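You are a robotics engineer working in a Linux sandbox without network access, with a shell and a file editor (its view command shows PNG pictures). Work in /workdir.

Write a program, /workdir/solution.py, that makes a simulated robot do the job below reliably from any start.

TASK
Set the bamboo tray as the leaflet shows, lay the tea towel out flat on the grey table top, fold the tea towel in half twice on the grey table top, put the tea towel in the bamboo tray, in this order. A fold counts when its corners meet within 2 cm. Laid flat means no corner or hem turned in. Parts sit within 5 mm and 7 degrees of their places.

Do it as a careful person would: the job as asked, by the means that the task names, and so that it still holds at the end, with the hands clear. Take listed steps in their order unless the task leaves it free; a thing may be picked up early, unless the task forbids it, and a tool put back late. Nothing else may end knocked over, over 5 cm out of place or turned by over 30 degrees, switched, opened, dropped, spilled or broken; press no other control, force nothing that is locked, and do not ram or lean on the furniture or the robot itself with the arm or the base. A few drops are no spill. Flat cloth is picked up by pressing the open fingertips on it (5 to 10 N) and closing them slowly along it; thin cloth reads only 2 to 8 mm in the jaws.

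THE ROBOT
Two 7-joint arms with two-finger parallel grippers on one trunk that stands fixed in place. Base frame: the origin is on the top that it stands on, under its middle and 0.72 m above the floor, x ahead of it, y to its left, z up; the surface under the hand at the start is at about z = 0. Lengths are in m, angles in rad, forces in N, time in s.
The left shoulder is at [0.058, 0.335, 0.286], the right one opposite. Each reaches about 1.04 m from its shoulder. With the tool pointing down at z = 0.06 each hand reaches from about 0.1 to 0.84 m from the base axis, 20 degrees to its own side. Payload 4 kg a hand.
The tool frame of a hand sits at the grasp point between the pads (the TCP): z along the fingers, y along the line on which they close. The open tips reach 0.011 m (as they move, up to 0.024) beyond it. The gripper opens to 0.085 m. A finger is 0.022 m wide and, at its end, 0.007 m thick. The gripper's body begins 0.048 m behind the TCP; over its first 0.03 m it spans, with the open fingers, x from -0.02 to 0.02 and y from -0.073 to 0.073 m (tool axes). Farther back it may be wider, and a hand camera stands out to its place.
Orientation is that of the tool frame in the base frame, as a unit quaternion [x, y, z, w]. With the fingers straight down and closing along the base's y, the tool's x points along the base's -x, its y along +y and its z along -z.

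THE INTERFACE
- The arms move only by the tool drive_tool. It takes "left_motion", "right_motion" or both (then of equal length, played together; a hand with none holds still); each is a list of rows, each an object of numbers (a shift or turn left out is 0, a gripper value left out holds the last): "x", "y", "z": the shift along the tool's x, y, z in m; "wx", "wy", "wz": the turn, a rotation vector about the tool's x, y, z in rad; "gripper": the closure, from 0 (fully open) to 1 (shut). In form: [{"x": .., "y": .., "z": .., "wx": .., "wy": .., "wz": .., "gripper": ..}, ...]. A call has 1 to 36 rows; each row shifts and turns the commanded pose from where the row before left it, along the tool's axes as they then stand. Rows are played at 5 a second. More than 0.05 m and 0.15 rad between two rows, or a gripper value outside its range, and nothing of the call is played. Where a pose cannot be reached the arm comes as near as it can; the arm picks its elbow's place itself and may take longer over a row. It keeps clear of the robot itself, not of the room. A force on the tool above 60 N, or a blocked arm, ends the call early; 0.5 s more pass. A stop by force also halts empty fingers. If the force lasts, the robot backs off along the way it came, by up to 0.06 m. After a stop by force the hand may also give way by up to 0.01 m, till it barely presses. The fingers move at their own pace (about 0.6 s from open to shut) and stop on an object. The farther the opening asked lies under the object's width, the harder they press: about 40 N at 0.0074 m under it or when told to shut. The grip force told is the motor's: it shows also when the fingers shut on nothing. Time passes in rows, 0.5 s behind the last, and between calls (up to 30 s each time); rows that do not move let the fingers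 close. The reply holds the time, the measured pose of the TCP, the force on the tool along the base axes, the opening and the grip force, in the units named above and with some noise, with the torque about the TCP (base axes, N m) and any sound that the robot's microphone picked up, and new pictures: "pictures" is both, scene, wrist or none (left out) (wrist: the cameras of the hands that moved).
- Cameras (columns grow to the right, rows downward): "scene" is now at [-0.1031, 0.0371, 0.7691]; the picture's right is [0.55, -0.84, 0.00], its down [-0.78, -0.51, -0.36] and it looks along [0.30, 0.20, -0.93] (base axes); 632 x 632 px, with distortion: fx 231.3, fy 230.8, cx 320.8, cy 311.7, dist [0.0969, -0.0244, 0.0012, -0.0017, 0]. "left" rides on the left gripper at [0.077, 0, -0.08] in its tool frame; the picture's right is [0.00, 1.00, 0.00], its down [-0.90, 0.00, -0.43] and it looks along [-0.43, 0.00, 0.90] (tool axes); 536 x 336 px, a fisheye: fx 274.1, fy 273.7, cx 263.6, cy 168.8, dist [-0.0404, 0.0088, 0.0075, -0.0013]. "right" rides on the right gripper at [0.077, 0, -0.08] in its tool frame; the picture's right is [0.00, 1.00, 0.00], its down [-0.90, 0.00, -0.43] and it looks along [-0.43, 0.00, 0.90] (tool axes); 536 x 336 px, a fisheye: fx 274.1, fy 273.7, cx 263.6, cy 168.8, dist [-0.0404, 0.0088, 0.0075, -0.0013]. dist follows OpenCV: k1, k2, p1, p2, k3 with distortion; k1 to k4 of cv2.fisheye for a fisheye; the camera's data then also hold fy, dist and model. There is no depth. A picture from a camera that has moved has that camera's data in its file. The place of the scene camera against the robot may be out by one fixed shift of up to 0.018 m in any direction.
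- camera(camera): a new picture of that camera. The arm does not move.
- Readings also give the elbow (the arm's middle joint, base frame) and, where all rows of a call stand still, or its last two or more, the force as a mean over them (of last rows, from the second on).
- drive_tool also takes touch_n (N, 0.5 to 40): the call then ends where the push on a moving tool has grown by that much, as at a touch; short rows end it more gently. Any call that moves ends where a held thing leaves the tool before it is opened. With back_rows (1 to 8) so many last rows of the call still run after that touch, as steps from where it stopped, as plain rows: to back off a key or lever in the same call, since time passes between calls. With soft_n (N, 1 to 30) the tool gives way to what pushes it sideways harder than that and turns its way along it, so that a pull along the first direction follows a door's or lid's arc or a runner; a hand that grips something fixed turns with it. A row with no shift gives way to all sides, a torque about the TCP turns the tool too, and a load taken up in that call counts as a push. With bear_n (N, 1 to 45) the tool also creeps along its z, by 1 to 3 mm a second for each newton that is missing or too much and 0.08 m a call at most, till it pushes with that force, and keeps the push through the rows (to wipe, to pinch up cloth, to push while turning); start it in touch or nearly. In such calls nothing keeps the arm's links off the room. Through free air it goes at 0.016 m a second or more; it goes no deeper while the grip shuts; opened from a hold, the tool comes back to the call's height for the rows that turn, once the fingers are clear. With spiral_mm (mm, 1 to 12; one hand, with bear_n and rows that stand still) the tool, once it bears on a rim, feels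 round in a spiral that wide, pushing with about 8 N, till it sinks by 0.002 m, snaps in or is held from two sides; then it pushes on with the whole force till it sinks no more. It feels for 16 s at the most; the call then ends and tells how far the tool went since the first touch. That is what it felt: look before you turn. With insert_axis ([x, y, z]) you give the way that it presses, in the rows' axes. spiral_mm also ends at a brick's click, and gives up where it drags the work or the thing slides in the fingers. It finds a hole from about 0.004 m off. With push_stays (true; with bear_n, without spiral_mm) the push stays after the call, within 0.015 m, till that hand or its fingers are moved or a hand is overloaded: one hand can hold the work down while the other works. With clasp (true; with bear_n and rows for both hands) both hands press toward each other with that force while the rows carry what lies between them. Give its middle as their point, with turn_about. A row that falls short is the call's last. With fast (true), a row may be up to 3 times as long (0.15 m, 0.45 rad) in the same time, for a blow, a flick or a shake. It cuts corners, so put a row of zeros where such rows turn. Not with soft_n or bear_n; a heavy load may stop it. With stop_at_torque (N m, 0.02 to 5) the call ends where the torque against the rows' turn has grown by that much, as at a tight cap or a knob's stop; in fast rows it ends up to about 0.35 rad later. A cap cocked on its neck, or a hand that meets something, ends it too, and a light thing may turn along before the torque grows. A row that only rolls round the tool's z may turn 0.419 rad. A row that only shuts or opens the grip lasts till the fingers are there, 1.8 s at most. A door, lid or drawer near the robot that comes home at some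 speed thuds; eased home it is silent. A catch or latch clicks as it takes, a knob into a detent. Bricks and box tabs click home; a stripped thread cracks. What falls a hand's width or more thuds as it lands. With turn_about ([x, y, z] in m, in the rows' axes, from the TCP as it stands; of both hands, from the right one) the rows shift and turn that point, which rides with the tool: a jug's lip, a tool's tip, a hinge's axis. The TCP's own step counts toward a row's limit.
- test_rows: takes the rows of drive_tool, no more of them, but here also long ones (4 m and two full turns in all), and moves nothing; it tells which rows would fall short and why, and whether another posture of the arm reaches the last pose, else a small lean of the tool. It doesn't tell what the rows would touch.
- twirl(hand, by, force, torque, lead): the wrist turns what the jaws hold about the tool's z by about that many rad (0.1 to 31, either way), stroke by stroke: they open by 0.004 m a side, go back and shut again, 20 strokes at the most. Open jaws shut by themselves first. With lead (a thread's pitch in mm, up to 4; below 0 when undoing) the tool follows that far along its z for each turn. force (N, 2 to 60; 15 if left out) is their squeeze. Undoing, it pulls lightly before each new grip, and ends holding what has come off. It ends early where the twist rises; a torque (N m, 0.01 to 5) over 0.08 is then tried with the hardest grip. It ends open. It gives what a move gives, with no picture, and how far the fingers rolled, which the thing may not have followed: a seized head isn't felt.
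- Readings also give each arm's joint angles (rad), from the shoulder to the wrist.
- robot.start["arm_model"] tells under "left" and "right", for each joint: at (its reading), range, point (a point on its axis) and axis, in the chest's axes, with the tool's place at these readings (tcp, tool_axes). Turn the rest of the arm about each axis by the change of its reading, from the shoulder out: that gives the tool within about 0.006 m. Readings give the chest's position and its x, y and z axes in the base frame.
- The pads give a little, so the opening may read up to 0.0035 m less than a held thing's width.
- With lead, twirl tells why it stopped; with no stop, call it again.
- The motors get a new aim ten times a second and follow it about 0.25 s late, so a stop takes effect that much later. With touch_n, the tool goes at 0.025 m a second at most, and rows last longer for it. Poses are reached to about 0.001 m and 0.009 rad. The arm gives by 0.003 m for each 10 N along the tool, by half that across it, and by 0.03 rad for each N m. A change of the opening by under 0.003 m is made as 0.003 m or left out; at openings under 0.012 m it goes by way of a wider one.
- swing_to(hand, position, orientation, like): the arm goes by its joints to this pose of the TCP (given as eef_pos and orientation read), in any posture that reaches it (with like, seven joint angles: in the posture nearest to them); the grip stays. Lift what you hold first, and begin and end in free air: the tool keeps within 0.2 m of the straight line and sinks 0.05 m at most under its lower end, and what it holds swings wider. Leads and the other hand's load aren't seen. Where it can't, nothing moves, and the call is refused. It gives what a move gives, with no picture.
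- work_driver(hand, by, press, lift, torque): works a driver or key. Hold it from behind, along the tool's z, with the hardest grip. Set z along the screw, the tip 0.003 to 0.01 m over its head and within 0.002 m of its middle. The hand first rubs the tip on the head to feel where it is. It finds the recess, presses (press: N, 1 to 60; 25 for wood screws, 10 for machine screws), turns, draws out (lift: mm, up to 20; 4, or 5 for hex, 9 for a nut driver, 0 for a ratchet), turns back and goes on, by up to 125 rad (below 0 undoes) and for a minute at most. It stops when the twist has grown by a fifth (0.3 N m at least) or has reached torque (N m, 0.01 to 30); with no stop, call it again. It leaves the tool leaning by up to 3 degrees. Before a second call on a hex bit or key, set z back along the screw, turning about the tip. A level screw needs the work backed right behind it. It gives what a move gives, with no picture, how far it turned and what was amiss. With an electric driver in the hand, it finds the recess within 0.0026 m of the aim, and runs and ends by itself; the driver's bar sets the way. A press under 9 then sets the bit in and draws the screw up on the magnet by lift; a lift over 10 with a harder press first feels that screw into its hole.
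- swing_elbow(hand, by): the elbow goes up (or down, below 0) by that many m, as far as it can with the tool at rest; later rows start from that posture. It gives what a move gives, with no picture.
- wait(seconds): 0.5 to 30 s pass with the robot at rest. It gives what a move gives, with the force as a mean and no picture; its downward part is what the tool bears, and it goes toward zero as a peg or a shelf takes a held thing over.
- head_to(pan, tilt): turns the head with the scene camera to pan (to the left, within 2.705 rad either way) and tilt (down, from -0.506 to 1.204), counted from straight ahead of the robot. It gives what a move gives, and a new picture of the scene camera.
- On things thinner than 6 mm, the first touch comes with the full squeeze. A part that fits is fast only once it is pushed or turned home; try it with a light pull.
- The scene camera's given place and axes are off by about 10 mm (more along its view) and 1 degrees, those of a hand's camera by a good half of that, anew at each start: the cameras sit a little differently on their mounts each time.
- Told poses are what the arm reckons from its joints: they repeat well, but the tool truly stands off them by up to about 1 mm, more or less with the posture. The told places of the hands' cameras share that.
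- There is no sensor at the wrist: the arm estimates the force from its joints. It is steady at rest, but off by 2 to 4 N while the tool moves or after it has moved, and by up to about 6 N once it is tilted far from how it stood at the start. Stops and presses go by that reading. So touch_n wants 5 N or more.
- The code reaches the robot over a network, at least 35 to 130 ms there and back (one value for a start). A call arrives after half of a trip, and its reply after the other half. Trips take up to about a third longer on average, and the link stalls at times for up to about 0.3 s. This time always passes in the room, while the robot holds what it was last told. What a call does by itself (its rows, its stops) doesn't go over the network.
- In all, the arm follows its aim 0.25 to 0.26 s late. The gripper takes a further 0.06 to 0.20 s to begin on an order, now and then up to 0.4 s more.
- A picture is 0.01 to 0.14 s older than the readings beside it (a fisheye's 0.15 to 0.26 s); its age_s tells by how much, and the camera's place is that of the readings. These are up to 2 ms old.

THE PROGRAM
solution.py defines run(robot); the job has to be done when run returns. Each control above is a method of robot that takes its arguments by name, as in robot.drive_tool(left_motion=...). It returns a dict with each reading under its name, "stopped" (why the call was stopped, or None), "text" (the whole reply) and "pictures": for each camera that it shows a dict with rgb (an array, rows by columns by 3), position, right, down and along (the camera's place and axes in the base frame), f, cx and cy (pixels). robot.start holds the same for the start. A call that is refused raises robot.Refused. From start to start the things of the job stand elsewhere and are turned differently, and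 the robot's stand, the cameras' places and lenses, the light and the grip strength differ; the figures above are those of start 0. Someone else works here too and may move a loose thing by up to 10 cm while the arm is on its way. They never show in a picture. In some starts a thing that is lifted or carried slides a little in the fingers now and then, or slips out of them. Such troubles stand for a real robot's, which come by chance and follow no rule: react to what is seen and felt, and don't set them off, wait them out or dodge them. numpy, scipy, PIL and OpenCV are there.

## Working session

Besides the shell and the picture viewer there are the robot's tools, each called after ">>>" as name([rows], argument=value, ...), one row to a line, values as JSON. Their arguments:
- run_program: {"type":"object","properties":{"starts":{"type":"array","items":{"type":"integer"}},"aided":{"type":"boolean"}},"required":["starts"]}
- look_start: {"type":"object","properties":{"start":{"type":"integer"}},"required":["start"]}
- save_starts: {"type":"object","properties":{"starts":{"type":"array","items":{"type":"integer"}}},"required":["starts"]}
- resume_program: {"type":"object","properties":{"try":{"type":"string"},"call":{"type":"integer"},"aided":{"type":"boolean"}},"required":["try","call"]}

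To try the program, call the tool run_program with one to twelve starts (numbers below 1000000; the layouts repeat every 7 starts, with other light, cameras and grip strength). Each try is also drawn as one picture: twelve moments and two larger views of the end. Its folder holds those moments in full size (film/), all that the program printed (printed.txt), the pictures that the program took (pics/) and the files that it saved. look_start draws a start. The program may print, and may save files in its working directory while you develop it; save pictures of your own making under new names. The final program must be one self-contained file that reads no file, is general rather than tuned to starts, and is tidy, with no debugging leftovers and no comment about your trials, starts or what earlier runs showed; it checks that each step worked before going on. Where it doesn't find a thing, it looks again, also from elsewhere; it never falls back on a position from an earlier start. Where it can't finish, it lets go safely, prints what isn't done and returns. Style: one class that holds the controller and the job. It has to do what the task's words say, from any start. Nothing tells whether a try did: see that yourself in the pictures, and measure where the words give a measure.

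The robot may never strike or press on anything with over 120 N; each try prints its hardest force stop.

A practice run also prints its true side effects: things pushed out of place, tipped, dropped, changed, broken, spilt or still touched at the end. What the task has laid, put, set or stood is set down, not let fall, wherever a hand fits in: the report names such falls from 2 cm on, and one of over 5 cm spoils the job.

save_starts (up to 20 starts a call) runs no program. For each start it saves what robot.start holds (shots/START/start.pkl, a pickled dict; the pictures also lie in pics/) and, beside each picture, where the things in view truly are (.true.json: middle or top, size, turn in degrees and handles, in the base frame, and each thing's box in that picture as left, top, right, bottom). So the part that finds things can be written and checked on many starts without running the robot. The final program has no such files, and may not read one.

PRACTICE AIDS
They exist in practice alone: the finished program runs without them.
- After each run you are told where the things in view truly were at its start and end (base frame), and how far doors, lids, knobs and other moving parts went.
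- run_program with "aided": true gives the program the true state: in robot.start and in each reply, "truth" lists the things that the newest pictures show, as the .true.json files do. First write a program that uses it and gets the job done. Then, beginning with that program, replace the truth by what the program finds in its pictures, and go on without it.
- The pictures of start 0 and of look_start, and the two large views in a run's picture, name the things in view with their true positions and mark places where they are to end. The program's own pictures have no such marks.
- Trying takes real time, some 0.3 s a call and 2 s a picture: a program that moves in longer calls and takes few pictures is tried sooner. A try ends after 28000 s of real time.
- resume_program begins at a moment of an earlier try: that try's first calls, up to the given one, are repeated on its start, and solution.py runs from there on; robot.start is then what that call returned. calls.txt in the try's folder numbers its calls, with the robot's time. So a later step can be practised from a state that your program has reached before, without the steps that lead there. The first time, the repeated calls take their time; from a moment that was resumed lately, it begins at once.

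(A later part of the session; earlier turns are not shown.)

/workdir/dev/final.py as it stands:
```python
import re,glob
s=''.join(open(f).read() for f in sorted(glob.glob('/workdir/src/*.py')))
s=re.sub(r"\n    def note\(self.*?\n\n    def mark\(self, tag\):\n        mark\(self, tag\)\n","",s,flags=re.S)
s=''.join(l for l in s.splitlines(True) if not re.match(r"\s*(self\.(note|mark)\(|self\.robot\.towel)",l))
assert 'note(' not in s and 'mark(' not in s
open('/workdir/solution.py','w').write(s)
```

View /workdir/v/a.png

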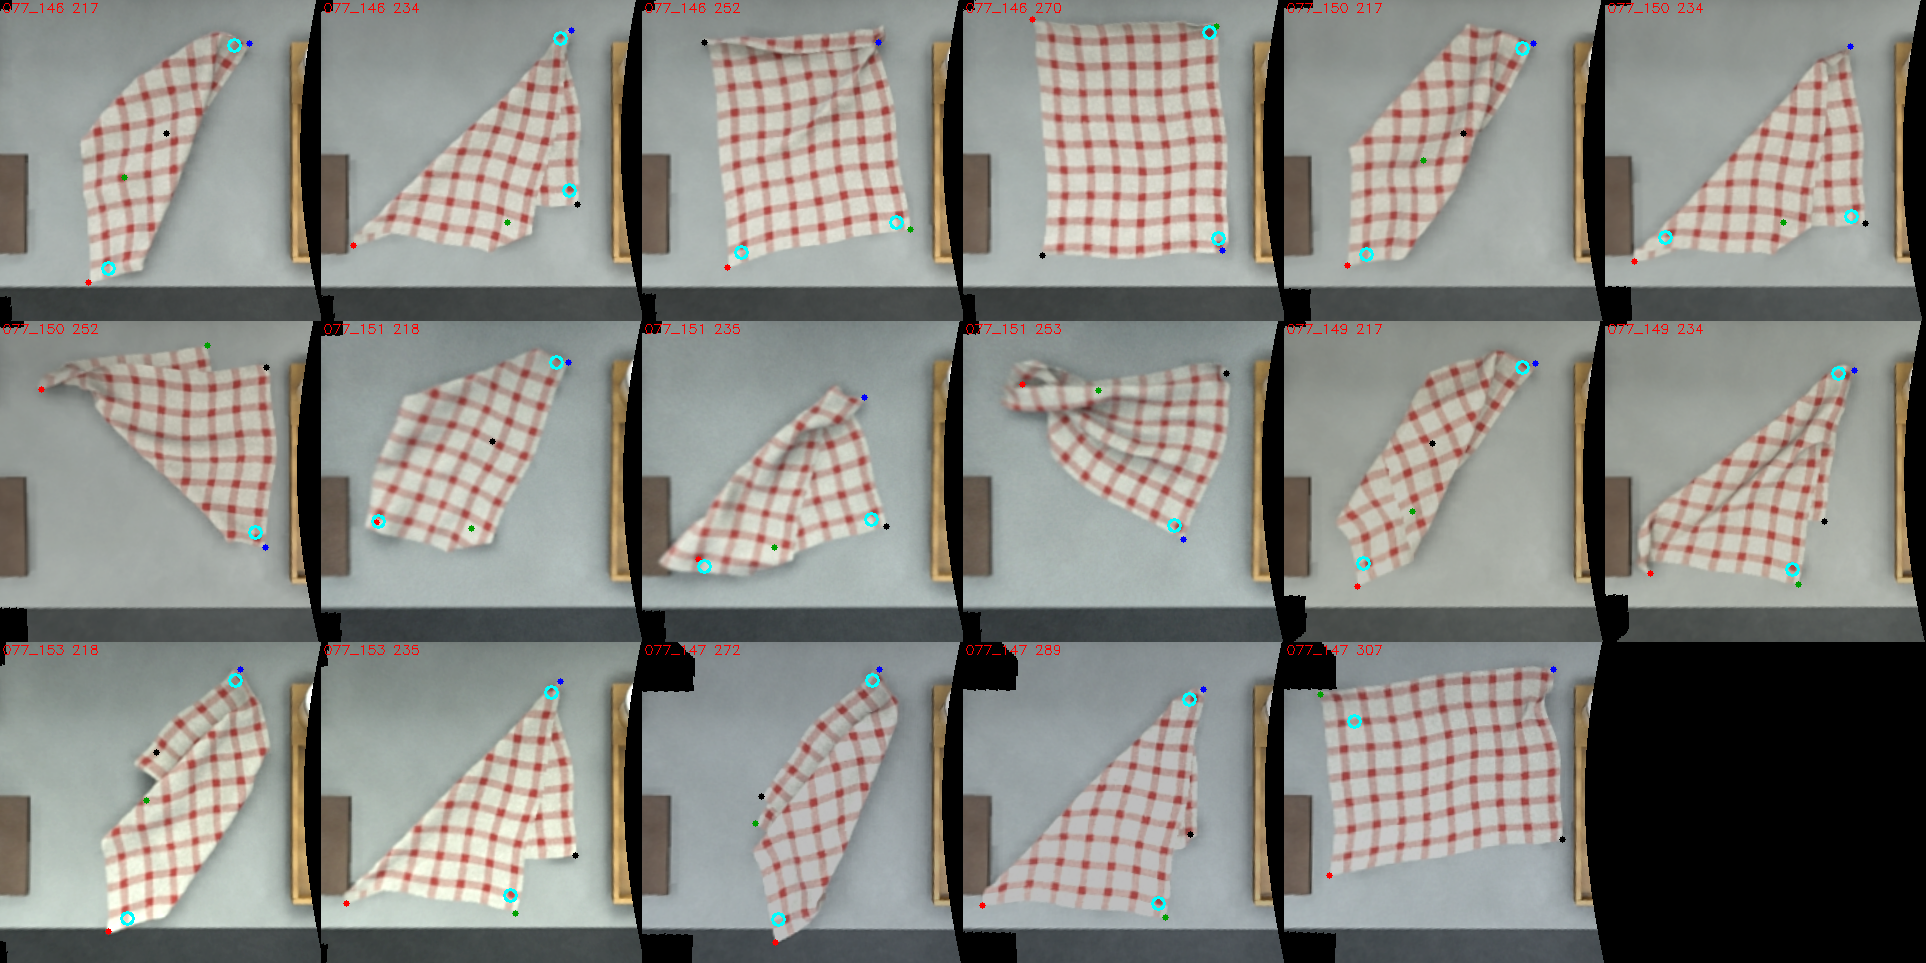

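```bash
cd /workdir; wc -l src/*; cat mk.sh; cat src/50_cloth*
```

```text
   19 src/00_head.py
   47 src/05_init.py
  178 src/10_motion.py
  114 src/20_camera.py
   51 src/25_table.py
   92 src/30_tray.py
  266 src/35_rings.py
   35 src/40_board.py
  197 src/50_cloth.py
  319 src/55_spread.py
  190 src/60_fold.py
   84 src/80_job.py
    4 src/90_run.py
 1596 total
#!/bin/bash
# mk.sh [experiment.py]: builds solution.py from src (with the dev harness if an experiment is given)
cd /workdir
cat src/[0-8]*.py > dev/job.py
if [ -n "$1" ]; then cat dev/job.py dev/harness.py "$1" > solution.py; else python3 dev/final.py; fi
python3 -m py_compile solution.py && date

    # ------------------------------------------------------------------ seeing the towel

    def towel_map(self, view, centre, half, z=0.003):
        """The table round the centre from above: its points, their redness and their brightness."""
        points = self.grid(centre, half, self.PIXEL)
        colours = np.log((self.sample(view, self.lifted(points, z)) + 10) / (self.table_colour(view) + 10))
        red = ndimage.gaussian_filter(np.minimum(colours @ [1, -2.5, 1.5], colours @ [1, -1, 0]), 0.8)
        smooth = ndimage.gaussian_filter(np.nan_to_num(red), 1)
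        peaks = (smooth == ndimage.maximum_filter(smooth, 9)) & (smooth > 0.3)
        if peaks.sum() < 3:
            return None
        level = np.percentile(red[peaks & np.isfinite(red)], 70)
        weights = np.maximum(smooth - 0.45 * level, 0)
        sums = [ndimage.uniform_filter(weights * part, 7) for part in (points[..., 0], points[..., 1], 1)]
        peaks &= smooth > 0.55 * level
        towel = dict(points=points, red=red, light=colours[..., 2],
                     dots=np.column_stack([part[peaks] / sums[2][peaks] for part in sums[:2]]))
        self.trace_stripes(towel)
        towel["lattice"] = self.lattice(towel)
        return towel

    def map_values(self, towel, layer, points):
        columns, rows = np.moveaxis((points - towel["points"][0, 0]) / self.PIXEL, -1, 0)
        return ndimage.map_coordinates(towel[layer], [rows, columns], order=1, cval=np.nan)

    def trace_stripes(self, towel):
        """Adds to the map the four stripes of each crossing, which of them end at a hem, and the towel's area."""
        dots, radii = towel["dots"], np.arange(0.0, 0.062, 0.001)
        fan = self.heading(np.radians(np.arange(0, 360, 4)))
        rays = self.map_values(towel, "red", dots[:, None, None] + fan[:, None] * radii[:, None])
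        lines = np.nan_to_num(rays[..., 10:30]).clip(0, 0.2).sum(-1).reshape(-1, 2, 45).sum(1)
        first = lines.argmax(1)
        across = first[:, None] + np.arange(16, 30)
        second = first + 16 + np.take_along_axis(lines, across % 45, 1).argmax(1)
        picks = np.column_stack([first, second, first + 45, second + 45]) % 90
        ways, rays = fan[picks], np.take_along_axis(rays, picks[..., None], 1)
        limit = max(0.03, 0.5 * np.percentile(np.nan_to_num(rays[..., 20]), 65))
        lengths = radii[np.argmax(~(rays > limit) | (radii == radii[-1]), -1)]

        ends = dots[:, None] + ways * lengths[..., None]
        patch = self.grid(np.zeros(2), 0.008, 0.004).reshape(-1, 2)
        beyond = self.map_values(towel, "red", (ends + 0.016 * ways)[:, :, None] + patch).max(-1)
        free = (lengths > 0.007) & (lengths < 0.033) & (beyond < 1.2 * limit)
        owners, outward = np.nonzero(free)[0], ways[free]
        offsets = dots[owners] - dots[owners, None]
        beside = (np.abs(np.linalg.norm(offsets, axis=-1) - self.PITCH) < 0.01) & (outward @ outward.T > 0.85) \
            & (np.abs((offsets * outward).sum(-1)) < 0.016) & (np.abs(lengths[free] - lengths[free][:, None]) < 0.008)
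        hems = np.full(free.shape, -1)
        hems[free] = connected_components(beside, directed=False)[1]
        for hem in np.unique(hems[free]):
            if np.median(np.abs(lengths[hems == hem][:, None] - self.MARGINS).min(1)) > 0.003:
                hems[hems == hem] = -1

        near = np.linalg.norm(towel["points"][:, :, None] - dots, axis=-1).min(-1) < 0.06
        stripes = ndimage.binary_opening(near & (towel["red"] > limit))
        apart = ndimage.distance_transform_edt(~stripes) * self.PIXEL > 0.025
        area = ndimage.binary_fill_holes(ndimage.distance_transform_edt(~apart) * self.PIXEL > 0.025)
        towel.update(ways=ways, lengths=lengths, hems=hems, stripes=stripes, area=area)

    def hem_points(self, towel):
        """For each stripe that ends at a hem: a point to pinch it at, the way out, and the hem's number.

        Fourth comes how many stripes show on both hems of the corner that the stripe is next to, if any;
        there the point keeps its distance from the other hem, too.
        """
        hems = towel["hems"]
        counts = np.bincount(hems.ravel() + 1)[hems + 1] * (hems >= 0)
        dots, arms = np.nonzero(counts > 1)
        ahead, beside = (towel["ways"] * ((counts > 1) * (towel["lengths"] - inset - self.deeper))[..., None]
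                         for inset in (0.016, 0.022))
        points = towel["dots"][dots] + ahead[dots, arms] + beside[dots, arms - 1] + beside[dots, arms - 3]
        corners = np.minimum(counts[dots, arms], np.maximum(counts[dots, arms - 1], counts[dots, arms - 3]))
        return points, towel["ways"][dots, arms], hems[dots, arms], corners

    def crossings_beside(self, towel, hem):
        """The row of crossings next to a hem, as far as it shows, also where the hem lies on another layer."""
        dots, ways = towel["dots"], towel["ways"]
        row = np.argwhere(towel["hems"] == hem).tolist()
        for dot, arm in row:
            for side in (1, 3):
                gaps = np.linalg.norm(dots - dots[dot] - self.PITCH * ways[dot, arm - side], axis=1)
                likeness = ways[gaps.argmin()] @ ways[dot, arm]
                beside = [gaps.argmin(), likeness.argmax()]
                if gaps.min() < 0.009 and likeness.max() > 0.96 and beside not in row:
                    row.append(beside)
        return dots[[dot for dot, _ in row]]

    def rim_points(self, towel):
        """Points a little inside the towel's outline."""
        outline = max(self.outlines(towel["area"]), key=len)
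        points = towel["points"][outline[::5, 0, 1], outline[::5, 0, 0]]
        return points + (0.014 + 1.5 * self.deeper) * self.heading(self.bearing(points.mean(0) - points))

    def towel_axes(self, towel):
        """Unit vectors along the stripes: the first near the table edge's direction, the second pointing inward."""
        turns = np.exp(4j * (self.bearing(towel["ways"]) - self.edge[0]))
        return self.heading(self.edge[0] + np.angle(turns.sum()) / 4 + np.array([0, np.pi / 2]))

    def lattice(self, towel):
        """The top layer's crossings as an array, in their order along the towel's axes; NaN where one doesn't show."""
        dots, axes = towel["dots"], self.towel_axes(towel)
        drooping = self.on_table(dots)[:, 1] < 0.002
        queue = [np.linalg.norm(dots - dots.mean(0), axis=1).argmin()]
        cells = {queue[0]: (0, 0)}
        for dot in queue:
            for step in ((1, 0), (0, 1), (-1, 0), (0, -1)):
                way = step @ axes + towel["ways"][dot, np.argmax(towel["ways"][dot] @ (step @ axes))]
                gaps = np.linalg.norm(dots - dots[dot] - self.PITCH * way / np.linalg.norm(way), axis=1)
                if gaps.min() < 0.009 and gaps.argmin() not in cells and not drooping[gaps.argmin()]:
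                    cells[gaps.argmin()] = np.add(cells[dot], step)
                    queue.append(gaps.argmin())
        cells = np.array(list(cells.values()))
        lattice = np.full((*np.ptp(cells, axis=0) + 1, 2), np.nan)
        lattice[tuple((cells - cells.min(0)).T)] = dots[queue]
        return lattice

    def lattice_point(self, lattice, cell):
        """Where the cloth lies at these lattice coordinates, going by the crossings near them."""
        cells = np.argwhere(np.isfinite(lattice[..., 0]))
        weights = 1 / (0.5 + np.linalg.norm(cells - cell, axis=1)[:, None]) ** 2
        terms = np.column_stack([np.ones(len(cells)), cells - cell])
        return np.linalg.lstsq(terms * weights, lattice[tuple(cells.T)] * weights, rcond=None)[0][0]

    def stripe_ends(self, towel, axis, end):
        """How far the stripes run on beyond the lattice's low (0) or high (1) end of this axis, in any layer."""
        rows = np.moveaxis(towel["lattice"], axis, 0)[::1 - 2 * end]
        outer, inner = (np.array([self.lattice_point(rows, (row, k)) for k in range(rows.shape[1])]) for row in (0, 1))
        ways, radii = self.heading(self.bearing(outer - inner))[:, None], np.arange(0, 0.07, 0.001)
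        rays = np.max([self.map_values(towel, "red", outer[:, None] + ways * radii[:, None] + self.turned(ways, np.pi / 2) * aside)
                       for aside in np.linspace(-0.012, 0.012, 7)], axis=0)
        red = rays > 0.5 * np.nanmedian(self.map_values(towel, "red", (outer + inner) / 2))
        return radii[np.argmin(ndimage.grey_closing(red, (1, 7)) & (radii < radii[-1]), 1)]

    def margins(self, towel):
        """How far the hems lie beyond the outer crossings: for each of the towel's axes, backward and forward."""
        return np.array([[np.median(self.stripe_ends(towel, axis, end)) for end in (0, 1)] for axis in (0, 1)])

    @staticmethod
    def face_up(margins):
        """Which face of the towel shows, 1 or -1, going by how its wide margins follow each other round it."""
        return np.sign(np.prod(np.diff(margins)))

    def towel_corners(self, towel, margins):
        """The corners of the top layer, indexed by the low (0) or high (1) end of each of the towel's axes."""
        lattice = towel["lattice"]
        cells = margins / self.PITCH * [-1, 1] + np.outer(np.subtract(lattice.shape[:2], 1), [0, 1])
        return np.array([[self.lattice_point(lattice, (x, y)) for y in cells[1]] for x in cells[0]])

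    def lies_open(self, towel):
        """Whether nearly all crossings show in their lattice."""
        if towel is None:
            return False
        shown = np.isfinite(towel["lattice"][..., 0])
        return sorted(shown.shape) == sorted(self.LATTICE) and shown.sum() >= shown.size - 2

    def turned_in(self, towel):
        """How much is missing from the open towel's hems where that is most, and from each of its corners."""
        margins = self.margins(towel)
        hems = [margins[axis, end] - self.stripe_ends(towel, axis, end).min() for axis, end in np.ndindex(2, 2)]
        hems += list(self.PITCH - margins.sum(1))
        places, steps = self.towel_corners(towel, margins), np.arange(-0.006, 0.03, 0.001)
        corners = np.zeros((2, 2))
        for ends in np.ndindex(2, 2):
            line = places[ends] + np.outer(steps, (1 - 2 * np.array(ends)) @ self.towel_axes(towel))
            light, red = (self.map_values(towel, layer, line) for layer in ("light", "red"))
            bare = (np.abs(light[4:] - light[:-4]) < 0.06) & (red[4:] < 0.15) & (steps[4:] < steps[-1])
            corners[ends] = steps[4 + bare.argmin()]
        self.note('missing',np.array(hems)*1e3,corners.ravel()*1e3)
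        return max(hems), corners

    def towel_bounds(self, towel):
        """The towel's axes, and the least and the greatest coordinates along them that any layer reaches."""
        axes = self.towel_axes(towel)
        return axes, *np.percentile(towel["points"][towel["stripes"]] @ axes.T, (0.2, 99.8), axis=0)

    def stick_out(self, towel, margins, ends):
        """How far lower layers stand out beyond the top layer's corner at these ends of the towel's axes."""
        ways = self.towel_axes(towel) * (2 * np.array(ends) - 1)[:, None]
        places = towel["points"][towel["stripes"]] @ ways.T
        near = np.linalg.norm(places - places[places.sum(1).argmax()], axis=1) < 0.06
        gaps = np.percentile(places[near], 99, axis=0) - ways @ self.towel_corners(towel, margins)[ends]
        # The lattice may have run on over a lower layer, by a whole pitch.
        return np.linalg.norm(np.maximum((gaps + 0.012) % self.PITCH - 0.012, 0))

    @staticmethod
    def shows_lattice(towel):
        return towel is not None and min(towel["lattice"].shape[:2]) >= 3

    def is_folded(self, towel, size, margins, corners, allowed):
        """Whether the folded towel has this size, and its layers meet at these corners."""
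        if not self.shows_lattice(towel):
            return False
        _, low, high = self.towel_bounds(towel)
        gap = max(self.stick_out(towel, np.array(margins), ends) for ends in corners)
        self.note('X folded', np.round((high - low - size) * 1e3), np.round(gap * 1e3), towel['lattice'].shape[:2])
        return np.abs(high - low - size).max() < 0.016 + self.slack and gap < allowed + self.slack
```

```bash
cd /workdir; cat src/55_spread*
```

```text
    # ------------------------------------------------------------------ spreading the towel

    def park(self, *hands):
        """Takes the hands up and out of the way."""
        spots = {"left": self.over(0.68, 0.34, 0.33), "right": self.over(-0.08, -0.26, 0.3, -60)}
        ways = {}
        for hand in hands:
            pose = self.here(hand)
            ways[hand] = [self.reachable(hand, self.pose(pose, max(pose[2], 0.2), pose[3], pose[4:])), spots[hand]]
        self.follow(ways, opening=0.085)
        for hand in hands:
            if abs(self.state[hand + "_joint angles"][2]) > 0.9:
                self.swing(hand, spots[hand])

    def see_towel(self):
        """The map of the free part of the table, or None if the towel doesn't show there."""
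        middle = self.spot(0.31, 0.2)
        if self.on_table(self.here("left"))[0] < 0.6 or self.here("left")[2] < 0.3:
            self.park("left")
        self.rise("right", 0.15)
        self.move("right", self.viewpoint("right", self.lifted(middle, 0), 0.385, self.edge[0]), opening=0.085)
        return self.towel_map(self.look("right"), middle, 0.34)

    def can_pinch(self, hand, point, yaw, opening=PINCH):
        pose = self.reachable(hand, self.pose(point, 0.024, yaw), level=True)
        points = self.hand_points(pose, opening + self.deeper)
        off_board = np.abs(self.turned(points[points[:, 2] < 0.01, :2] - self.board[:2], -self.board[2])) > self.BOARD + 0.005
        return self.on_table(point)[1] > 0.012 and off_board.any(1).all() and self.clearance(points) > 0.006 \
            and self.posture(hand, pose) is not None

    def pinch(self, poses, openings):
        """Presses the open fingertips on the cloth and closes them slowly along it.

        False if a hand has none; the next pinch is then wider, and farther in from the hem.
        """
        def at(*heights):
            return {hand: [self.reachable(hand, self.pose(pose, z, pose[3]), level=z < 0.1) for z in heights]
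                    for hand, pose in poses.items()}

        def jaws(*parts):
            return {hand: [{"gripper": self.closure(part * (opening + self.deeper))} for part in parts]
                    for hand, opening in zip(poses, openings)}

        widest = max(openings) + self.deeper
        self.drive(jaws(1))
        self.follow(at(0.2, 0.07, 0.038))
        self.follow(at(self.tip_reach(widest) + 0.004), step=0.004, touch_n=5)
        self.drive(jaws(1, 1, *np.linspace(1, 0, 1 + round(widest / 0.0095)), 0), bear_n=8)
        self.follow({hand: [self.raised(self.here(hand), 0.008)] for hand in poses})
        caught = all(self.has_cloth(hand) for hand in poses)
        self.deeper = 0.0 if caught else min(self.deeper + 0.008, 0.024)
        if not caught:
            self.let_go(list(poses))
        return caught

    def straddle(self, towel, hand, pose):
        """The place and the opening for a pinch; at a narrow tip of the towel both fingers come down beside it."""
        along, across = self.turned(towel["points"][towel["area"]] - pose[:2], -pose[3]).T
        across = across[(np.abs(along) < 0.008) & (np.abs(across) < 0.07)]
        if len(across) > 0 and np.ptp(across) < 0.05:
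            point = pose[:2] + (across.min() + across.max()) / 2 * self.heading(pose[3] + np.pi / 2)
            opening = max(self.PINCH, np.ptp(across) + 0.014)
            self.note('straddle',hand,opening)
            if self.can_pinch(hand, point, pose[3], opening):
                return self.pose(point, 0, pose[3]), opening
        return pose, self.PINCH

    def has_cloth(self, hand):
        return 0.0012 < self.width(hand) < 0.03

    def let_go(self, hands, opening=0.04):
        """Opens the fingers a little and draws them back along their length."""
        self.set_opening(hands, opening, rows=2)
        self.follow({hand: [self.here(hand) - np.r_[0.05 * self.tool_axes(self.here(hand))[:, 2], 0, 0, 0]]
                     for hand in hands}, step=0.02)

    def comb_out(self, hands, forward, ahead=0.032, higher=0.0):
        """Lets go just above the table; the rear fingers brush the pinched parts forward and press them flat."""
        starts = {hand: self.here(hand) for hand in hands}
        tips = {hand: pose[:2] + self.tip_reach(0) * self.tool_axes(pose)[:2, 2] for hand, pose in starts.items()}

        def at(*way):
            return {hand: [self.reachable(hand, self.pose(tips[hand] + by * forward, 0.035 + up, pose[3]), level=True)
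                           for by, up in way] for hand, pose in starts.items()}

        self.mark('SUB held%d' % len(hands))
        self.set_opening(hands, 0.03, rows=3)
        self.mark('SUB open%d' % len(hands))
        self.follow(at((0, higher), (ahead, higher), (ahead, 0)), step=0.01)
        self.mark('SUB comb%d' % len(hands))
        self.drive({hand: [{}] * 6 for hand in hands}, bear_n=8)
        self.follow(at((ahead, 0.05)), step=0.02)

    def iron(self, corner, outward):
        """Holds the cloth with one fingertip and strokes the other out over the corner, which opens and flattens it."""
        anchor = corner - 0.088 * outward
        reach = self.bearing(anchor - self.foot("right"))
        yaw = reach + self.wrap(2 * (self.bearing(outward) + np.pi / 2 - reach)) / 2
        lean = self.reachable("right", self.pose(anchor + 0.04 * outward, 0.02, yaw), level=True)[4:]

        def at(width, z):
            rise = np.interp(width, (0.05, 0.057, 0.072, 0.08), (0, 0.012, 0.006, 0))
            pose = self.pose(anchor, 0, yaw, lean + np.arcsin(rise / width) * outward)
            _, sideways, down = self.tool_axes(pose).T
            sideways = sideways * np.sign(sideways[:2] @ outward)
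            return np.r_[self.lifted(anchor, z) + (width / 2 + 0.0035) * sideways - self.tip_reach(width) * down, pose[3:]]

        widths = list(takewhile(lambda width: self.clearance(self.hand_points(at(width, 0), width)) > 0,
                                np.linspace(0.03, 0.085, 17)[1:]))
        if not widths:
            return
        self.move("right", self.reachable("right", at(0.03, 0.07)), at(0.03, 0.008), opening=0.03)
        self.drive({"right": [{}] * 7}, bear_n=6)
        z = self.here("right")[2] - at(0.03, 0)[2]
        self.move("right", *(at(width, z) for width in widths), opening=widths[-1], gradually=True, bear_n=6)
        self.rise("right", 0.08)

    def trail(self, hand):
        """Lays the towel that hangs from one hand across the free table, so that it trails behind the hand."""
        pose = self.here(hand)
        way = [(0.15, 0.02, 0.41), (0.18, 0.05, 0.36), (0.31, 0.21, 0.2), (0.42, 0.36, 0.036)]
        way = [self.pose(pose, max(pose[2], 0.3), pose[3], pose[4:])] + [self.over(*place, -37) for place in way]
        self.move(hand, *(self.reachable(hand, pose, level=pose[2] < 0.1) for pose in way), step=0.03)
        self.head = self.here(hand)[:2]
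        self.let_go([hand], 0.03)

    def search_towel(self):
        """The map of the towel, wherever it lies on the table."""
        self.park("right")
        self.rise("left", 0.25)
        for along, inward in ((0.89, 0.4), (0.85, 0.15), (0.6, 0.25), (0.85, 0.6), (0.3, 0.3), (0.1, 0.3)):
            target = self.spot(along, inward)
            towel = self.towel_map(self.look_at("left", self.lifted(target, 0), 0.27, self.edge[0]), target, 0.3)
            if towel is not None and len(towel["dots"]) > 5:
                return towel
        raise RuntimeError("the tea towel was not found")

    def draw_out(self, towel):
        """Takes the towel by its plainest corner, or else by the end of its tail, and trails it across the table."""
        middle = towel["dots"].mean(0)
        head = middle if self.head is None else self.head
        grips = [(0.035 * corner ** 2, point, self.bearing(way) - np.pi / 2)
                 for point, way, _, corner in zip(*self.hem_points(towel)) if corner > 1]
        grips += [(0.5 * np.linalg.norm(point - head), point, self.bearing(middle - point))
                  for point in self.rim_points(towel)]
        for _, point, yaw in sorted(grips, key=lambda grip: -grip[0] - 0.02 * self.random.random()):
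            yaw += np.pi * (abs(self.wrap(yaw - self.bearing(point - self.foot("left")))) > 2.7)
            if self.can_pinch("left", point, yaw):
                break
        else:
            raise RuntimeError("the tea towel lies out of reach")
        self.note('draw',self.on_table(point))
        self.park("right")
        if self.pinch({"left": self.pose(point, 0, yaw)}, [self.PINCH]):
            along, inward = self.on_table(middle)
            way = [self.pose(point, 0.1, yaw), self.pose((point + middle) / 2, 0.3, yaw)]
            if along > 0.5:
                way += [self.over(along - 0.02, inward - 0.05, 0.48, -37), self.over(along - 0.07, 0.18, 0.49, -37)]
            self.move("left", *(self.reachable("left", pose) for pose in way + [self.over(0.35, 0.11, 0.49, -37)]))
            self.trail("left")

    def pair(self, middle, z, direction, span, skew):
        """Poses for both hands on a line through the middle, the left one toward the direction, cameras inward."""
        half = span / 2 * self.heading(direction)
        return {"left": self.reachable("left", self.pose(middle + half, z, direction + np.pi + skew), level=z < 0.1),
                "right": self.reachable("right", self.pose(middle - half, z, direction + skew), level=z < 0.1)}

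    def follow_pairs(self, *pairs, **options):
        return self.follow({hand: [pair[hand] for pair in pairs] for hand in HANDS}, **options)

    def choose_grips(self, options):
        """Of the scored pairs of points the best that both hands can pinch, or None."""
        slant = self.edge[0] + np.pi / 4
        for score, *points in sorted(options, key=lambda option: -option[0])[:200]:
            right, left = sorted(points, key=lambda point: point @ self.heading(slant))
            middle, direction, span = (left + right) / 2, self.bearing(left - right), np.linalg.norm(left - right)
            direction, skew = slant + self.wrap(direction - slant), 0.45 * (span < 0.225)
            if span > 0.19 and self.on_table(left)[0] > 0.28 and np.all(np.abs(self.on_table([left, right]) - [0.285, 0.225]) < 0.22) and all(
                    self.can_pinch(hand, pose[:2], pose[3])
                    for hand, pose in self.pair(middle, 0.024, direction, span, skew).items()):
                self.note('grips',score,self.on_table(middle),np.degrees(direction-self.edge[0]),span)
                return middle, direction, span, skew
        return None

    def hem_grips(self, towel):
        """Grips at the ends of the longest stretch of one hem, or None.

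        A hem may run on over another layer to the end of the outline; where its row of crossings doesn't show, it
        counts for less. Hems toward the table's edge and the tray are liked best, but of an open towel the far one.
        """
        (points, ways, hems, corners), rim = self.hem_points(towel), self.rim_points(towel)
        liked, options = self.heading(self.edge[0] + np.pi / 4 * (1 if self.lies_open(towel) else -1)), []
        for hem in np.unique(hems):
            own, way = points[hems == hem], self.heading(self.bearing(ways[hems == hem].sum(0)))
            along, middle = self.turned(way, np.pi / 2), own.mean(0)
            row = self.crossings_beside(towel, hem) @ along
            grips = [(point, -0.5 * abs((point - middle) @ way)) for point in rim[np.abs((rim - middle) @ way) < 0.03]]
            grips += [(point, 0.12 * (corner > 1)) for point, corner in zip(own, corners[hems == hem])]
            for (first, bonus), (second, other_bonus) in combinations(grips, 2):
                stretch = np.sort([first @ along, second @ along])
                unseen = max(row.min() - stretch[0], 0) + max(stretch[1] - row.max(), 0)
                if 0.19 < np.ptp(stretch) < 0.35 and unseen < 0.6 * np.ptp(stretch):
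                    score = np.ptp(stretch) - 0.5 * unseen + bonus + other_bonus + 0.03 * way @ liked
                    options.append((score + 0.01 * self.random.random(), first, second))
        return self.choose_grips(options)

    def diagonal_grips(self, towel):
        """Grips at two opposite corners, or None unless the towel's outline is long enough to reach from one to the other."""
        options = [(np.linalg.norm(first - second), first, second) for first, second in combinations(self.rim_points(towel), 2)]
        return self.choose_grips([option for option in options if option[0] > 0.33])

    def sweep(self, end, direction, span, skew, sense, way, **combing):
        """Lays down what hangs from both hands, going by way of these distances before the end and these heights.

        False where one hand has lost its hold, so that the other had to trail the towel.
        """
        forward = sense * self.heading(direction + np.pi / 2)
        if all(self.has_cloth(hand) for hand in HANDS):
            poses = (self.pair(end - back * forward, z, direction, span, skew) for back, z in way)
            self.follow_pairs(*poses, step=0.025)
        holders = [hand for hand in HANDS if self.has_cloth(hand)]
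        if len(holders) == 2 and self.here("left")[2] < 0.06:
            self.comb_out(HANDS, forward, **combing)
            self.head = None
            return True
        idle = [hand for hand in HANDS if hand not in holders[:1]]
        self.let_go(idle)
        self.park(*idle)
        for hand in holders[:1]:
            self.trail(hand)
        return False

    def lay_out(self, middle, direction, span, skew, long_hem):
        """Lifts the pinched towel with both hands, pulls it taut between them and lays it down behind them.

        Held by a hem, it is drawn in over the table's edge, which combs out the low hem, or else backward to the edge.
        False if it has ended up trailing from one hand.
        """
        centre, slant = self.spot(0.283, 0.198), self.edge[0] + np.pi / 4
        self.follow_pairs(self.pair(middle, 0.12, direction, span - 0.006, skew),
                          self.pair((middle + centre) / 2, 0.28, (direction + slant) / 2, span - 0.006, skew),
                          self.pair(centre, 0.39, slant, span - 0.006, skew))
        if all(self.has_cloth(hand) for hand in HANDS):
            self.follow_pairs(self.pair(centre, 0.39, slant, 0.43, skew), step=0.0013, touch_n=5)
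        span = np.linalg.norm(self.here("left")[:2] - self.here("right")[:2]) - 0.005
        self.note('span',span,self.width('left'),self.width('right'),self.backward)
        if span > 0.35:
            return self.sweep(centre, slant, span, skew, 1,
                              [(0.25, 0.39), (0.25, 0.27), (0.17, 0.21), (0.085, 0.135), (0.04, 0.085), (0, 0.034)])
        along, inward, z = min(0.308, 0.466 - span / 2), 0.32, 0.225
        if span < 0.275 and not long_hem:
            along, inward, z = max(0.305, 0.435 - span / 2), 0.37, 0.305
        elif self.backward:
            return self.sweep(self.spot(along - 0.008, 0.07), self.edge[0], span, skew, -1,
                              [(0.33, 0.35), (0.33, 0.3), (0.28, 0.235), (0.2, 0.19), (0.06, 0.075), (0, 0.036)])
        return self.sweep(self.spot(along, inward), self.edge[0], span, skew, 1,
                          [(inward + 0.05, 0.39), (inward + 0.05, z), (inward - 0.11, z), (0.06, 0.075), (0, 0.036)])

    def lay_anew(self, towel, grips, first):
        """Pinches the towel at these grips and lays it out; None if the pinch has missed.

        A towel that is nearly open keeps its face up, since turning it over creases its corners.
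        """
        middle, direction = grips[:2]
        poses = self.pair(middle, 0.024, *grips[1:])
        pinches = [(pose, self.PINCH) if first else self.straddle(towel, hand, pose) for hand, pose in poses.items()]
        if not self.pinch(dict(zip(HANDS, (pose for pose, _ in pinches))), [opening for _, opening in pinches]):
            return None
        beyond = (towel["dots"] - middle) @ self.heading(direction + np.pi / 2)
        self.backward = len(beyond) >= 48 and beyond.mean() > 0 and not self.backward
        return self.lay_out(*grips, long_hem=len(beyond) >= 45 and np.ptp(beyond) < 0.27)

    def lies_ready(self, towel):
        """Whether the towel lies open on the free table, with its long sides along the table's edge."""
        if not self.lies_open(towel):
            return False
        along, inward = self.on_table(self.towel_corners(towel, self.margins(towel))).T
        self.note('ready',along,inward)
        return 0.1 < along.min() < along.max() < 0.507 and 0 < inward.min() < inward.max() < 0.4 \
            and np.ptp(along) > np.ptp(inward) + 0.04

    def spread_towel(self):
        """Picks the towel up and lays it down till it lies flat; gives its map.

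        When laying no longer brings more of its crossings to light, it is drawn out anew by another part.
        """
        most, idle, allowed = 0, 0, 0.006
        for _ in range(40):
            towel = self.see_towel()
            self.mark('SEEN')
            if self.lies_ready(towel):
                hems, corners = self.turned_in(towel)
                if max(hems, corners.max()) < 0.035:
                    places = self.towel_corners(towel, self.margins(towel))
                    for ends in np.ndindex(2, 2):
                        if ends[1] or corners[ends] > 0.005:
                            self.iron(places[ends], (2 * np.array(ends) - 1) @ self.towel_axes(towel) / np.sqrt(2))
                    towel = self.see_towel()
                    self.mark('IRONED')
                    if self.lies_open(towel) and max(map(np.max, self.turned_in(towel))) < allowed:
                        return towel
                    allowed = min(allowed + 0.004, 0.02)
            shown = 0 if towel is None else len(towel["dots"])
            grips = None
            if shown <= 5:
                towel = self.search_towel()
            elif most == 0 and shown < 45:
                grips = self.diagonal_grips(towel) or self.hem_grips(towel)
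            elif shown > most + 3 or idle < (2 if shown < 48 else 8):
                grips = self.hem_grips(towel)
            if grips is None:
                self.draw_out(towel)
                most = 0
            elif (laid := self.lay_anew(towel, grips, most == 0)) is not None:
                idle = 1 if shown > most + 3 else idle + 1
                most = max(most, shown) if laid else 0
            self.note('held',[self.here(hand)[:2] for hand in HANDS])
        raise RuntimeError("the tea towel could not be laid flat")
```

```bash
cd /workdir; cat src/60_fold* src/80_job* src/90_run*
```

```text
    # ------------------------------------------------------------------ folding the towel

    def fold_lengthwise(self, towel, margins):
        """Lifts the towel's long middle line with both hands till the halves hang together, and lays them down turned.

        Hanging skews the weave toward the corners with equal margins; the pinch is set askew to make up for that.
        The hems flare apart as they hang, so they are first brushed backward along the table.
        """
        right, left = self.towel_corners(towel, margins).mean(1)
        middle, direction = (left + right) / 2, self.bearing(left - right)
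        span, across = np.linalg.norm(left - right) - 0.06, self.edge[0] + np.pi / 2
        middle, direction = middle + 0.0057 * self.heading(direction + np.pi / 2), direction + 0.008
        if not self.pinch(self.pair(middle, 0.024, direction, span, -0.38 * self.face_up(margins)), [self.WIDE] * 2):
            return False

        def at(*way):
            return (self.pair(self.spot(0.398 - back, 0.19), z, across, span, 0) for back, z in way)

        self.follow_pairs(self.pair(middle, 0.19, direction, span, 0), step=0.02)
        self.follow_pairs(self.pair(self.spot(0.26, 0.18), 0.19, across - np.pi / 4, span, 0),
                          *at((0.23, 0.19), (0.23, 0.157)), step=0.025)
        self.state = self.robot.wait(seconds=1.0)
        self.follow_pairs(*at((0.19, 0.134), (0.11, 0.11), (0.07, 0.095)), step=0.047)
        self.mark('SUB brush1')
        self.follow_pairs(*at((0.11, 0.19), (0.23, 0.19), (0.23, 0.157)), step=0.025)
        self.state = self.robot.wait(seconds=1.0)
        way = [(0.17, 0.135), (0.11, 0.11), (0.04, 0.065), (0, 0.034)]
        return self.sweep(self.spot(0.398, 0.19), across, span, 0, -1, way, ahead=0.014, higher=0.018)

    def unfold(self, strip, margins):
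        """Lifts the top layer of the once folded towel by its corners, and lays the towel out again."""
        near, far = self.strip_corners(strip, margins)
        direction, span = self.bearing(far - near), np.linalg.norm(far - near) - 0.05
        middle = (near + far) / 2 - 0.037 * self.heading(direction + np.pi / 2)
        poses = self.pair(middle, 0.024, direction, span, 0)
        if all(self.can_pinch(hand, pose[:2], pose[3], self.WIDE) for hand, pose in poses.items()) \
                and self.pinch(poses, [self.WIDE] * 2):
            self.backward = False
            self.lay_out(middle, direction, span, 0, long_hem=True)

    def tipped(self, point, z, way, lean):
        """A pose for the right hand, tipped by lean degrees along the way, with the fingers closing along it."""
        return self.pose(point, z, self.bearing(way) - np.pi / 2, np.radians(lean) * way)

    def grip_overhang(self, point, way, opening):
        """Grips all layers where the towel stands out over the table's edge, on the line through this point.

        The lower fingertip feels for the edge and stays close to it while the fingers shut, to scoop up what droops.
        """
        def at(tips, z, lean, width):
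            reach = self.tip_reach(width) * np.sin(np.radians(lean)) - width / 2 * np.cos(np.radians(lean))
            return self.tipped(self.at_edge(point, way, tips - reach), z, way, lean)

        self.rise("right", 0.12)
        self.move("right", at(-0.09, 0.12, 45, opening), at(-0.05, 0.015, 78, opening), opening=opening)
        z = max(0.0065, opening / 2 - 0.0195)
        self.move("right", at(-0.003, z, 78, opening), step=0.012)
        self.move("right", at(0.007, z, 78, opening), step=0.002, touch_n=7)
        felt = self.on_table(self.here("right"))[1] - self.on_table(at(0, z, 78, opening))[1]
        self.note('felt',felt)
        tips = min(felt, 0.0015) - 0.002
        self.move("right", at(tips, z, 78, opening))
        self.move("right", at(tips, 0.0065, 78, 0), step=0.0015, opening=0, gradually=True)
        self.set_opening(["right"], 0)
        if self.has_cloth("right"):
            self.move("right", self.raised(self.here("right"), 0.012))
            return True
        self.set_opening(["right"], opening)
        self.move("right", at(-0.05, 0.012, 78, opening), at(-0.09, 0.12, 45, opening))
        return False

    def at_edge(self, point, way, inward):
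        """The point, moved along the way till it is so far in from the table's edge."""
        return point + way * (inward - self.on_table(point)[1]) / (way @ self.heading(self.edge[0] + np.pi / 2))

    def fold_crosswise(self, strip, margins):
        """Draws the strip's end a little over the table's edge, grips it there and takes it to the other end."""
        overhang, inset = 0.02, 0.058
        for _ in range(3):
            across, lengthwise = self.towel_axes(strip)
            near, far = self.strip_corners(strip, margins)
            end, yaw = near + inset * across, self.bearing(-lengthwise)
            start, goal = (self.pose(place + 0.012 * across + 0.06 * lengthwise, 0, yaw)
                           for place in (end, self.at_edge(end, lengthwise, -overhang)))
            self.slide(start, [goal], 4)
            strip = self.see_towel()
            if not self.shows_lattice(strip):
                return
            near, far = self.strip_corners(strip, margins)
            lengthwise = self.heading(self.bearing(far - near))
            across = self.turned(lengthwise, -np.pi / 2)
            end = near + inset * across
            self.note('cross',self.on_table(near),self.on_table(far),self.on_table(end))
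            if abs(self.on_table(end)[1] + overhang) < 0.006 and self.grip_overhang(end, lengthwise, 0.05):
                break
        else:
            return
        start = self.here("right")[:2]
        goal = far + (inset - 0.0015) * across - (0.035 + (start - near) @ lengthwise) * lengthwise
        way = [(0.05, 0.04, 55), (0.22, 0.08, 15), (0.42, 0.125, -10), (0.64, 0.165, -15), (0.87, 0.125, -15),
               (0.96, 0.07, -10), (1, 0.037, 0)]
        self.move("right", *(self.tipped(start + part * (goal - start), z, lengthwise, lean) for part, z, lean in way), step=0.02)
        self.comb_out(["right"], lengthwise)

    def strip_corners(self, strip, margins):
        """The open corners of the once folded towel, as if its near end didn't droop over the table's edge."""
        unseen = (max(self.LATTICE) - strip["lattice"].shape[1]) * self.PITCH
        return self.towel_corners(strip, margins + [[0, 0], [unseen, 0]])[0]

    def stow(self, packet):
        """Turns the packet's open end over the table's edge, grips it there and draws it into the tray's recess."""
        self.find_tray()
        self.park("left")
        inward = self.heading(self.edge[0] + np.pi / 2)
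        axes, low, high = self.towel_bounds(packet)
        half, middle = (high - low)[1] / 2, (low + high) / 2 @ axes
        goal = self.spot(0.27, half - 0.028)
        way = [self.pose(middle, 0, self.bearing(-axes[1])), self.pose((middle + goal) / 2, 0, self.edge[0])]
        for _ in range(3):
            way += [self.pose(goal + back * inward, 0, self.bearing(inward)) for back in (0.035, 0)]
            self.slide(way[0], way[1:], 4)
            packet = self.see_towel()
            if packet is None:
                return
            (across, lengthwise), low, high = self.towel_bounds(packet)
            self.note('stow',self.on_table(low[1]*lengthwise+high[0]*across),high-low)
            self.mark('TURNED')
            if self.grip_overhang((high[0] - 0.048) * across + low[1] * lengthwise, lengthwise, 0.06):
                break
            way = [self.pose((low + high)[0] / 2 * across + (high[1] - half) * lengthwise, 0, self.bearing(lengthwise))]
        else:
            return
        start = self.here("right")[:2]
        way = self.heading(self.tray[2])
        line = [(0.115, 0.23, 65), (0.105, 0.175, 65), (0.045, 0.16, 65), (-0.035, 0.105, 62), (-0.063, 0.07, 55),
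                (-0.086, 0.04, 45)]
        line = [self.tipped(self.on_tray(self.RECESS + [x, -0.015]), z, way, lean) for x, z, lean in line]
        halfway = self.heading(self.bearing(way + lengthwise))
        if self.move("right", self.tipped(start + 0.015 * lengthwise, 0.08, lengthwise, 70),
                     self.tipped(start + 0.085 * lengthwise, 0.19, lengthwise, 65),
                     self.tipped(self.on_tray(self.RECESS - [0.185, 0.03]), 0.23, halfway, 65), line[0]):
            self.move("right", *line[1:], step=0.02)
        self.let_go(["right"], 0.025)

    def see_recess(self):
        """The map of the tray's recess, or None unless the towel lies all inside the tray."""
        middle = self.on_tray(self.RECESS)
        self.rise("right", 0.2)
        self.move("right", self.viewpoint("right", self.lifted(middle, 0), 0.28, self.tray[2]), opening=0.085)
        towel = self.towel_map(self.look("right"), middle, 0.24, 0.012)
        if towel is None or not towel["stripes"].any():
            return None
        places = np.abs(self.turned(towel["points"][towel["stripes"]] - self.tray[:2], -self.tray[2]))
        self.note('recess',self.TRAY-np.percentile(places, 99.8, axis=0))
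        return towel if np.all(np.percentile(places, 99.8, axis=0) < self.TRAY) else None

    def make_strip(self):
        """Spreads the towel and folds it once, till that is neat; gives its map and its top layer's margins."""
        size = self.PITCH * np.sort(self.LATTICE) / [2, 1]
        for _ in range(6):
            towel = self.spread_towel()
            (near, far), (back, front) = margins = self.margins(towel)
            self.mark('FLAT')
            if not self.fold_lengthwise(towel, margins):
                continue
            strip, margins = self.see_towel(), np.array([[front, back], [near, far]])
            self.mark('FOLD1')
            if not self.shows_lattice(strip):
                continue
            puckered = np.isnan(strip["lattice"][..., 0]).sum() > 1
            if self.is_folded(strip, size, margins, [(0, 0), (0, 1)], 0.011) and not puckered:
                return strip, margins
            self.slack += 0.001
            self.unfold(strip, margins)
        raise RuntimeError("the tea towel could not be folded neatly")

    def fold_and_stow(self):
        """Takes the towel through all its steps; False as soon as its layers miss each other."""
        strip, margins = self.make_strip()
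        size, (back, near) = self.PITCH * np.sort(self.LATTICE) / 2, (margins[0, 1], margins[1, 0])
        self.fold_crosswise(strip, margins)
        packet = self.see_towel()
        self.mark('FOLD2')
        if not self.is_folded(packet, size, [[back], [near]], [(0, 1)], 0.0165):
            return False
        self.stow(packet)
        packet = self.see_recess()
        self.mark('STOWED')
        return self.is_folded(packet, size[::-1], [[near], [back]], [(0, 0)], 0.0155)

    # ------------------------------------------------------------------ the job

    def survey(self):
        """Finds the table's edge and the tray, and calibrates both hand cameras on the tray."""
        view = self.look("scene")
        if not (self.spot_tray(view) and self.spot_edge(view)):
            raise RuntimeError("the tray or the table's edge was not found")
        self.move("left", self.raised(self.here("left"), 0.05), self.reachable("left", self.over(0.82, 0.36, 0.34)))
        self.calibrate("right", [(-0.1, 0.02, 0.18, -1.6), (0.04, 0.12, 0.13, -0.8), (-0.09, 0.12, 0.13, 0),
                                 (0.02, 0.1, 0.13, 0.9), (-0.14, 0.18, 0.2, 1.7)])
        self.move("right", self.over(0.02, -0.08, 0.3, -45))
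        self.calibrate("left", [(0.0, 0.0, 0.18, 1.7), (0.08, 0.11, 0.11, 1.0), (-0.02, 0.11, 0.11, 0),
                                (0.12, 0.04, 0.16, -1.2), (-0.06, 0.11, 0.11, -2.2), (-0.14, 0.08, 0.18, -3.0)])
        self.note('CAL',self.tray,self.mounts['left'],self.mounts['right'])

    def set_tray(self):
        self.search_parts("cup", self.spot(0.3, 0.14))
        for name in self.PARTS:
            self.set_part(name)

    def clear_table(self):
        """Measures the table's edge and slides the empty board out of the way."""
        self.move("left", self.raised(self.here("left"), 0.05), self.reachable("left", self.over(0.75, 0.33, 0.3)))
        views = [self.look_at("right", self.lifted(self.spot(along, 0.08), 0), 0.22, self.edge[0] + 1.5) for along in (0.2, 0.4)]
        if not self.fit_edge(views):
            raise RuntimeError("the table's edge could not be measured")
        self.board_home = self.board = self.find_board(self.spot(0.28, 0.14))
        self.move_board(np.r_[self.spot(-0.01, 0.125), self.edge[0]])

    def put_board_back(self):
        if self.board_home is not None:
            self.rise("right", 0.2)
            self.board = self.find_board(self.board)
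            self.move_board(self.board_home)

    def put_away_towel(self):
        """Spreads, folds and stows the towel; where a step has gone wrong, it begins anew by the top layer."""
        for _ in range(4):
            self.draw_out(self.search_towel())
            if self.fold_and_stow():
                return
            self.slack += 0.001
            self.deeper = self.WIDE - self.PINCH
        raise RuntimeError("the tea towel could not be folded neatly and stowed")

    def check_tray(self):
        """Makes sure that the parts still stand in their places."""
        self.park("right")
        self.rise("left", 0.2)
        self.find_tray()
        middle = self.lifted(self.on_tray(self.WELLS.mean(0)), 0.05)
        views = [self.look_at("left", middle, 0.2, self.tray[2] + turn) for turn in (-1.2, 0.3)]
        for name in ("lid", "bowl", "jar", "timer"):
            if self.part_near(views, name, self.seat_of(name), 0.012) is None:
                raise RuntimeError(f"the {name} no longer stands in its place")

    def stand_down(self):
        """Sets down whatever the hands still hold, and takes them out of the way."""
        for hand in HANDS:
            if self.state[hand + "_grip_force"] > 10 and self.width(hand) > 0.0012:
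                pose = self.here(hand)
                self.move(hand, self.pose(pose, 0.02, pose[3], pose[4:]), step=0.005, touch_n=6)
                self.let_go([hand], min(self.width(hand) + 0.03, 0.085))
        if self.edge is not None:
            self.park(*HANDS)

    def attempt(self, undone, *steps):
        """Takes these steps in turn; where one fails, it says what is left undone, and lets go."""
        try:
            for step in steps:
                step()
        except (RuntimeError, self.robot.Refused) as trouble:
            print(f"Not done: {undone} ({trouble}).")
            self.stand_down()
            return False
        return True

    def do_job(self):
        if self.attempt("the tray is not set, nor the tea towel folded and put in it", self.survey, self.set_tray):
            self.robot.towel = True
            self.attempt("the tea towel is not folded and in the tray", self.clear_table, self.put_away_towel)
            self.attempt("the parts board is not back in its place", self.put_board_back)
            self.attempt("the tray is no longer set", self.check_tray, self.stand_down)


def run(robot):
    TeaTrayJob(robot).do_job()
```

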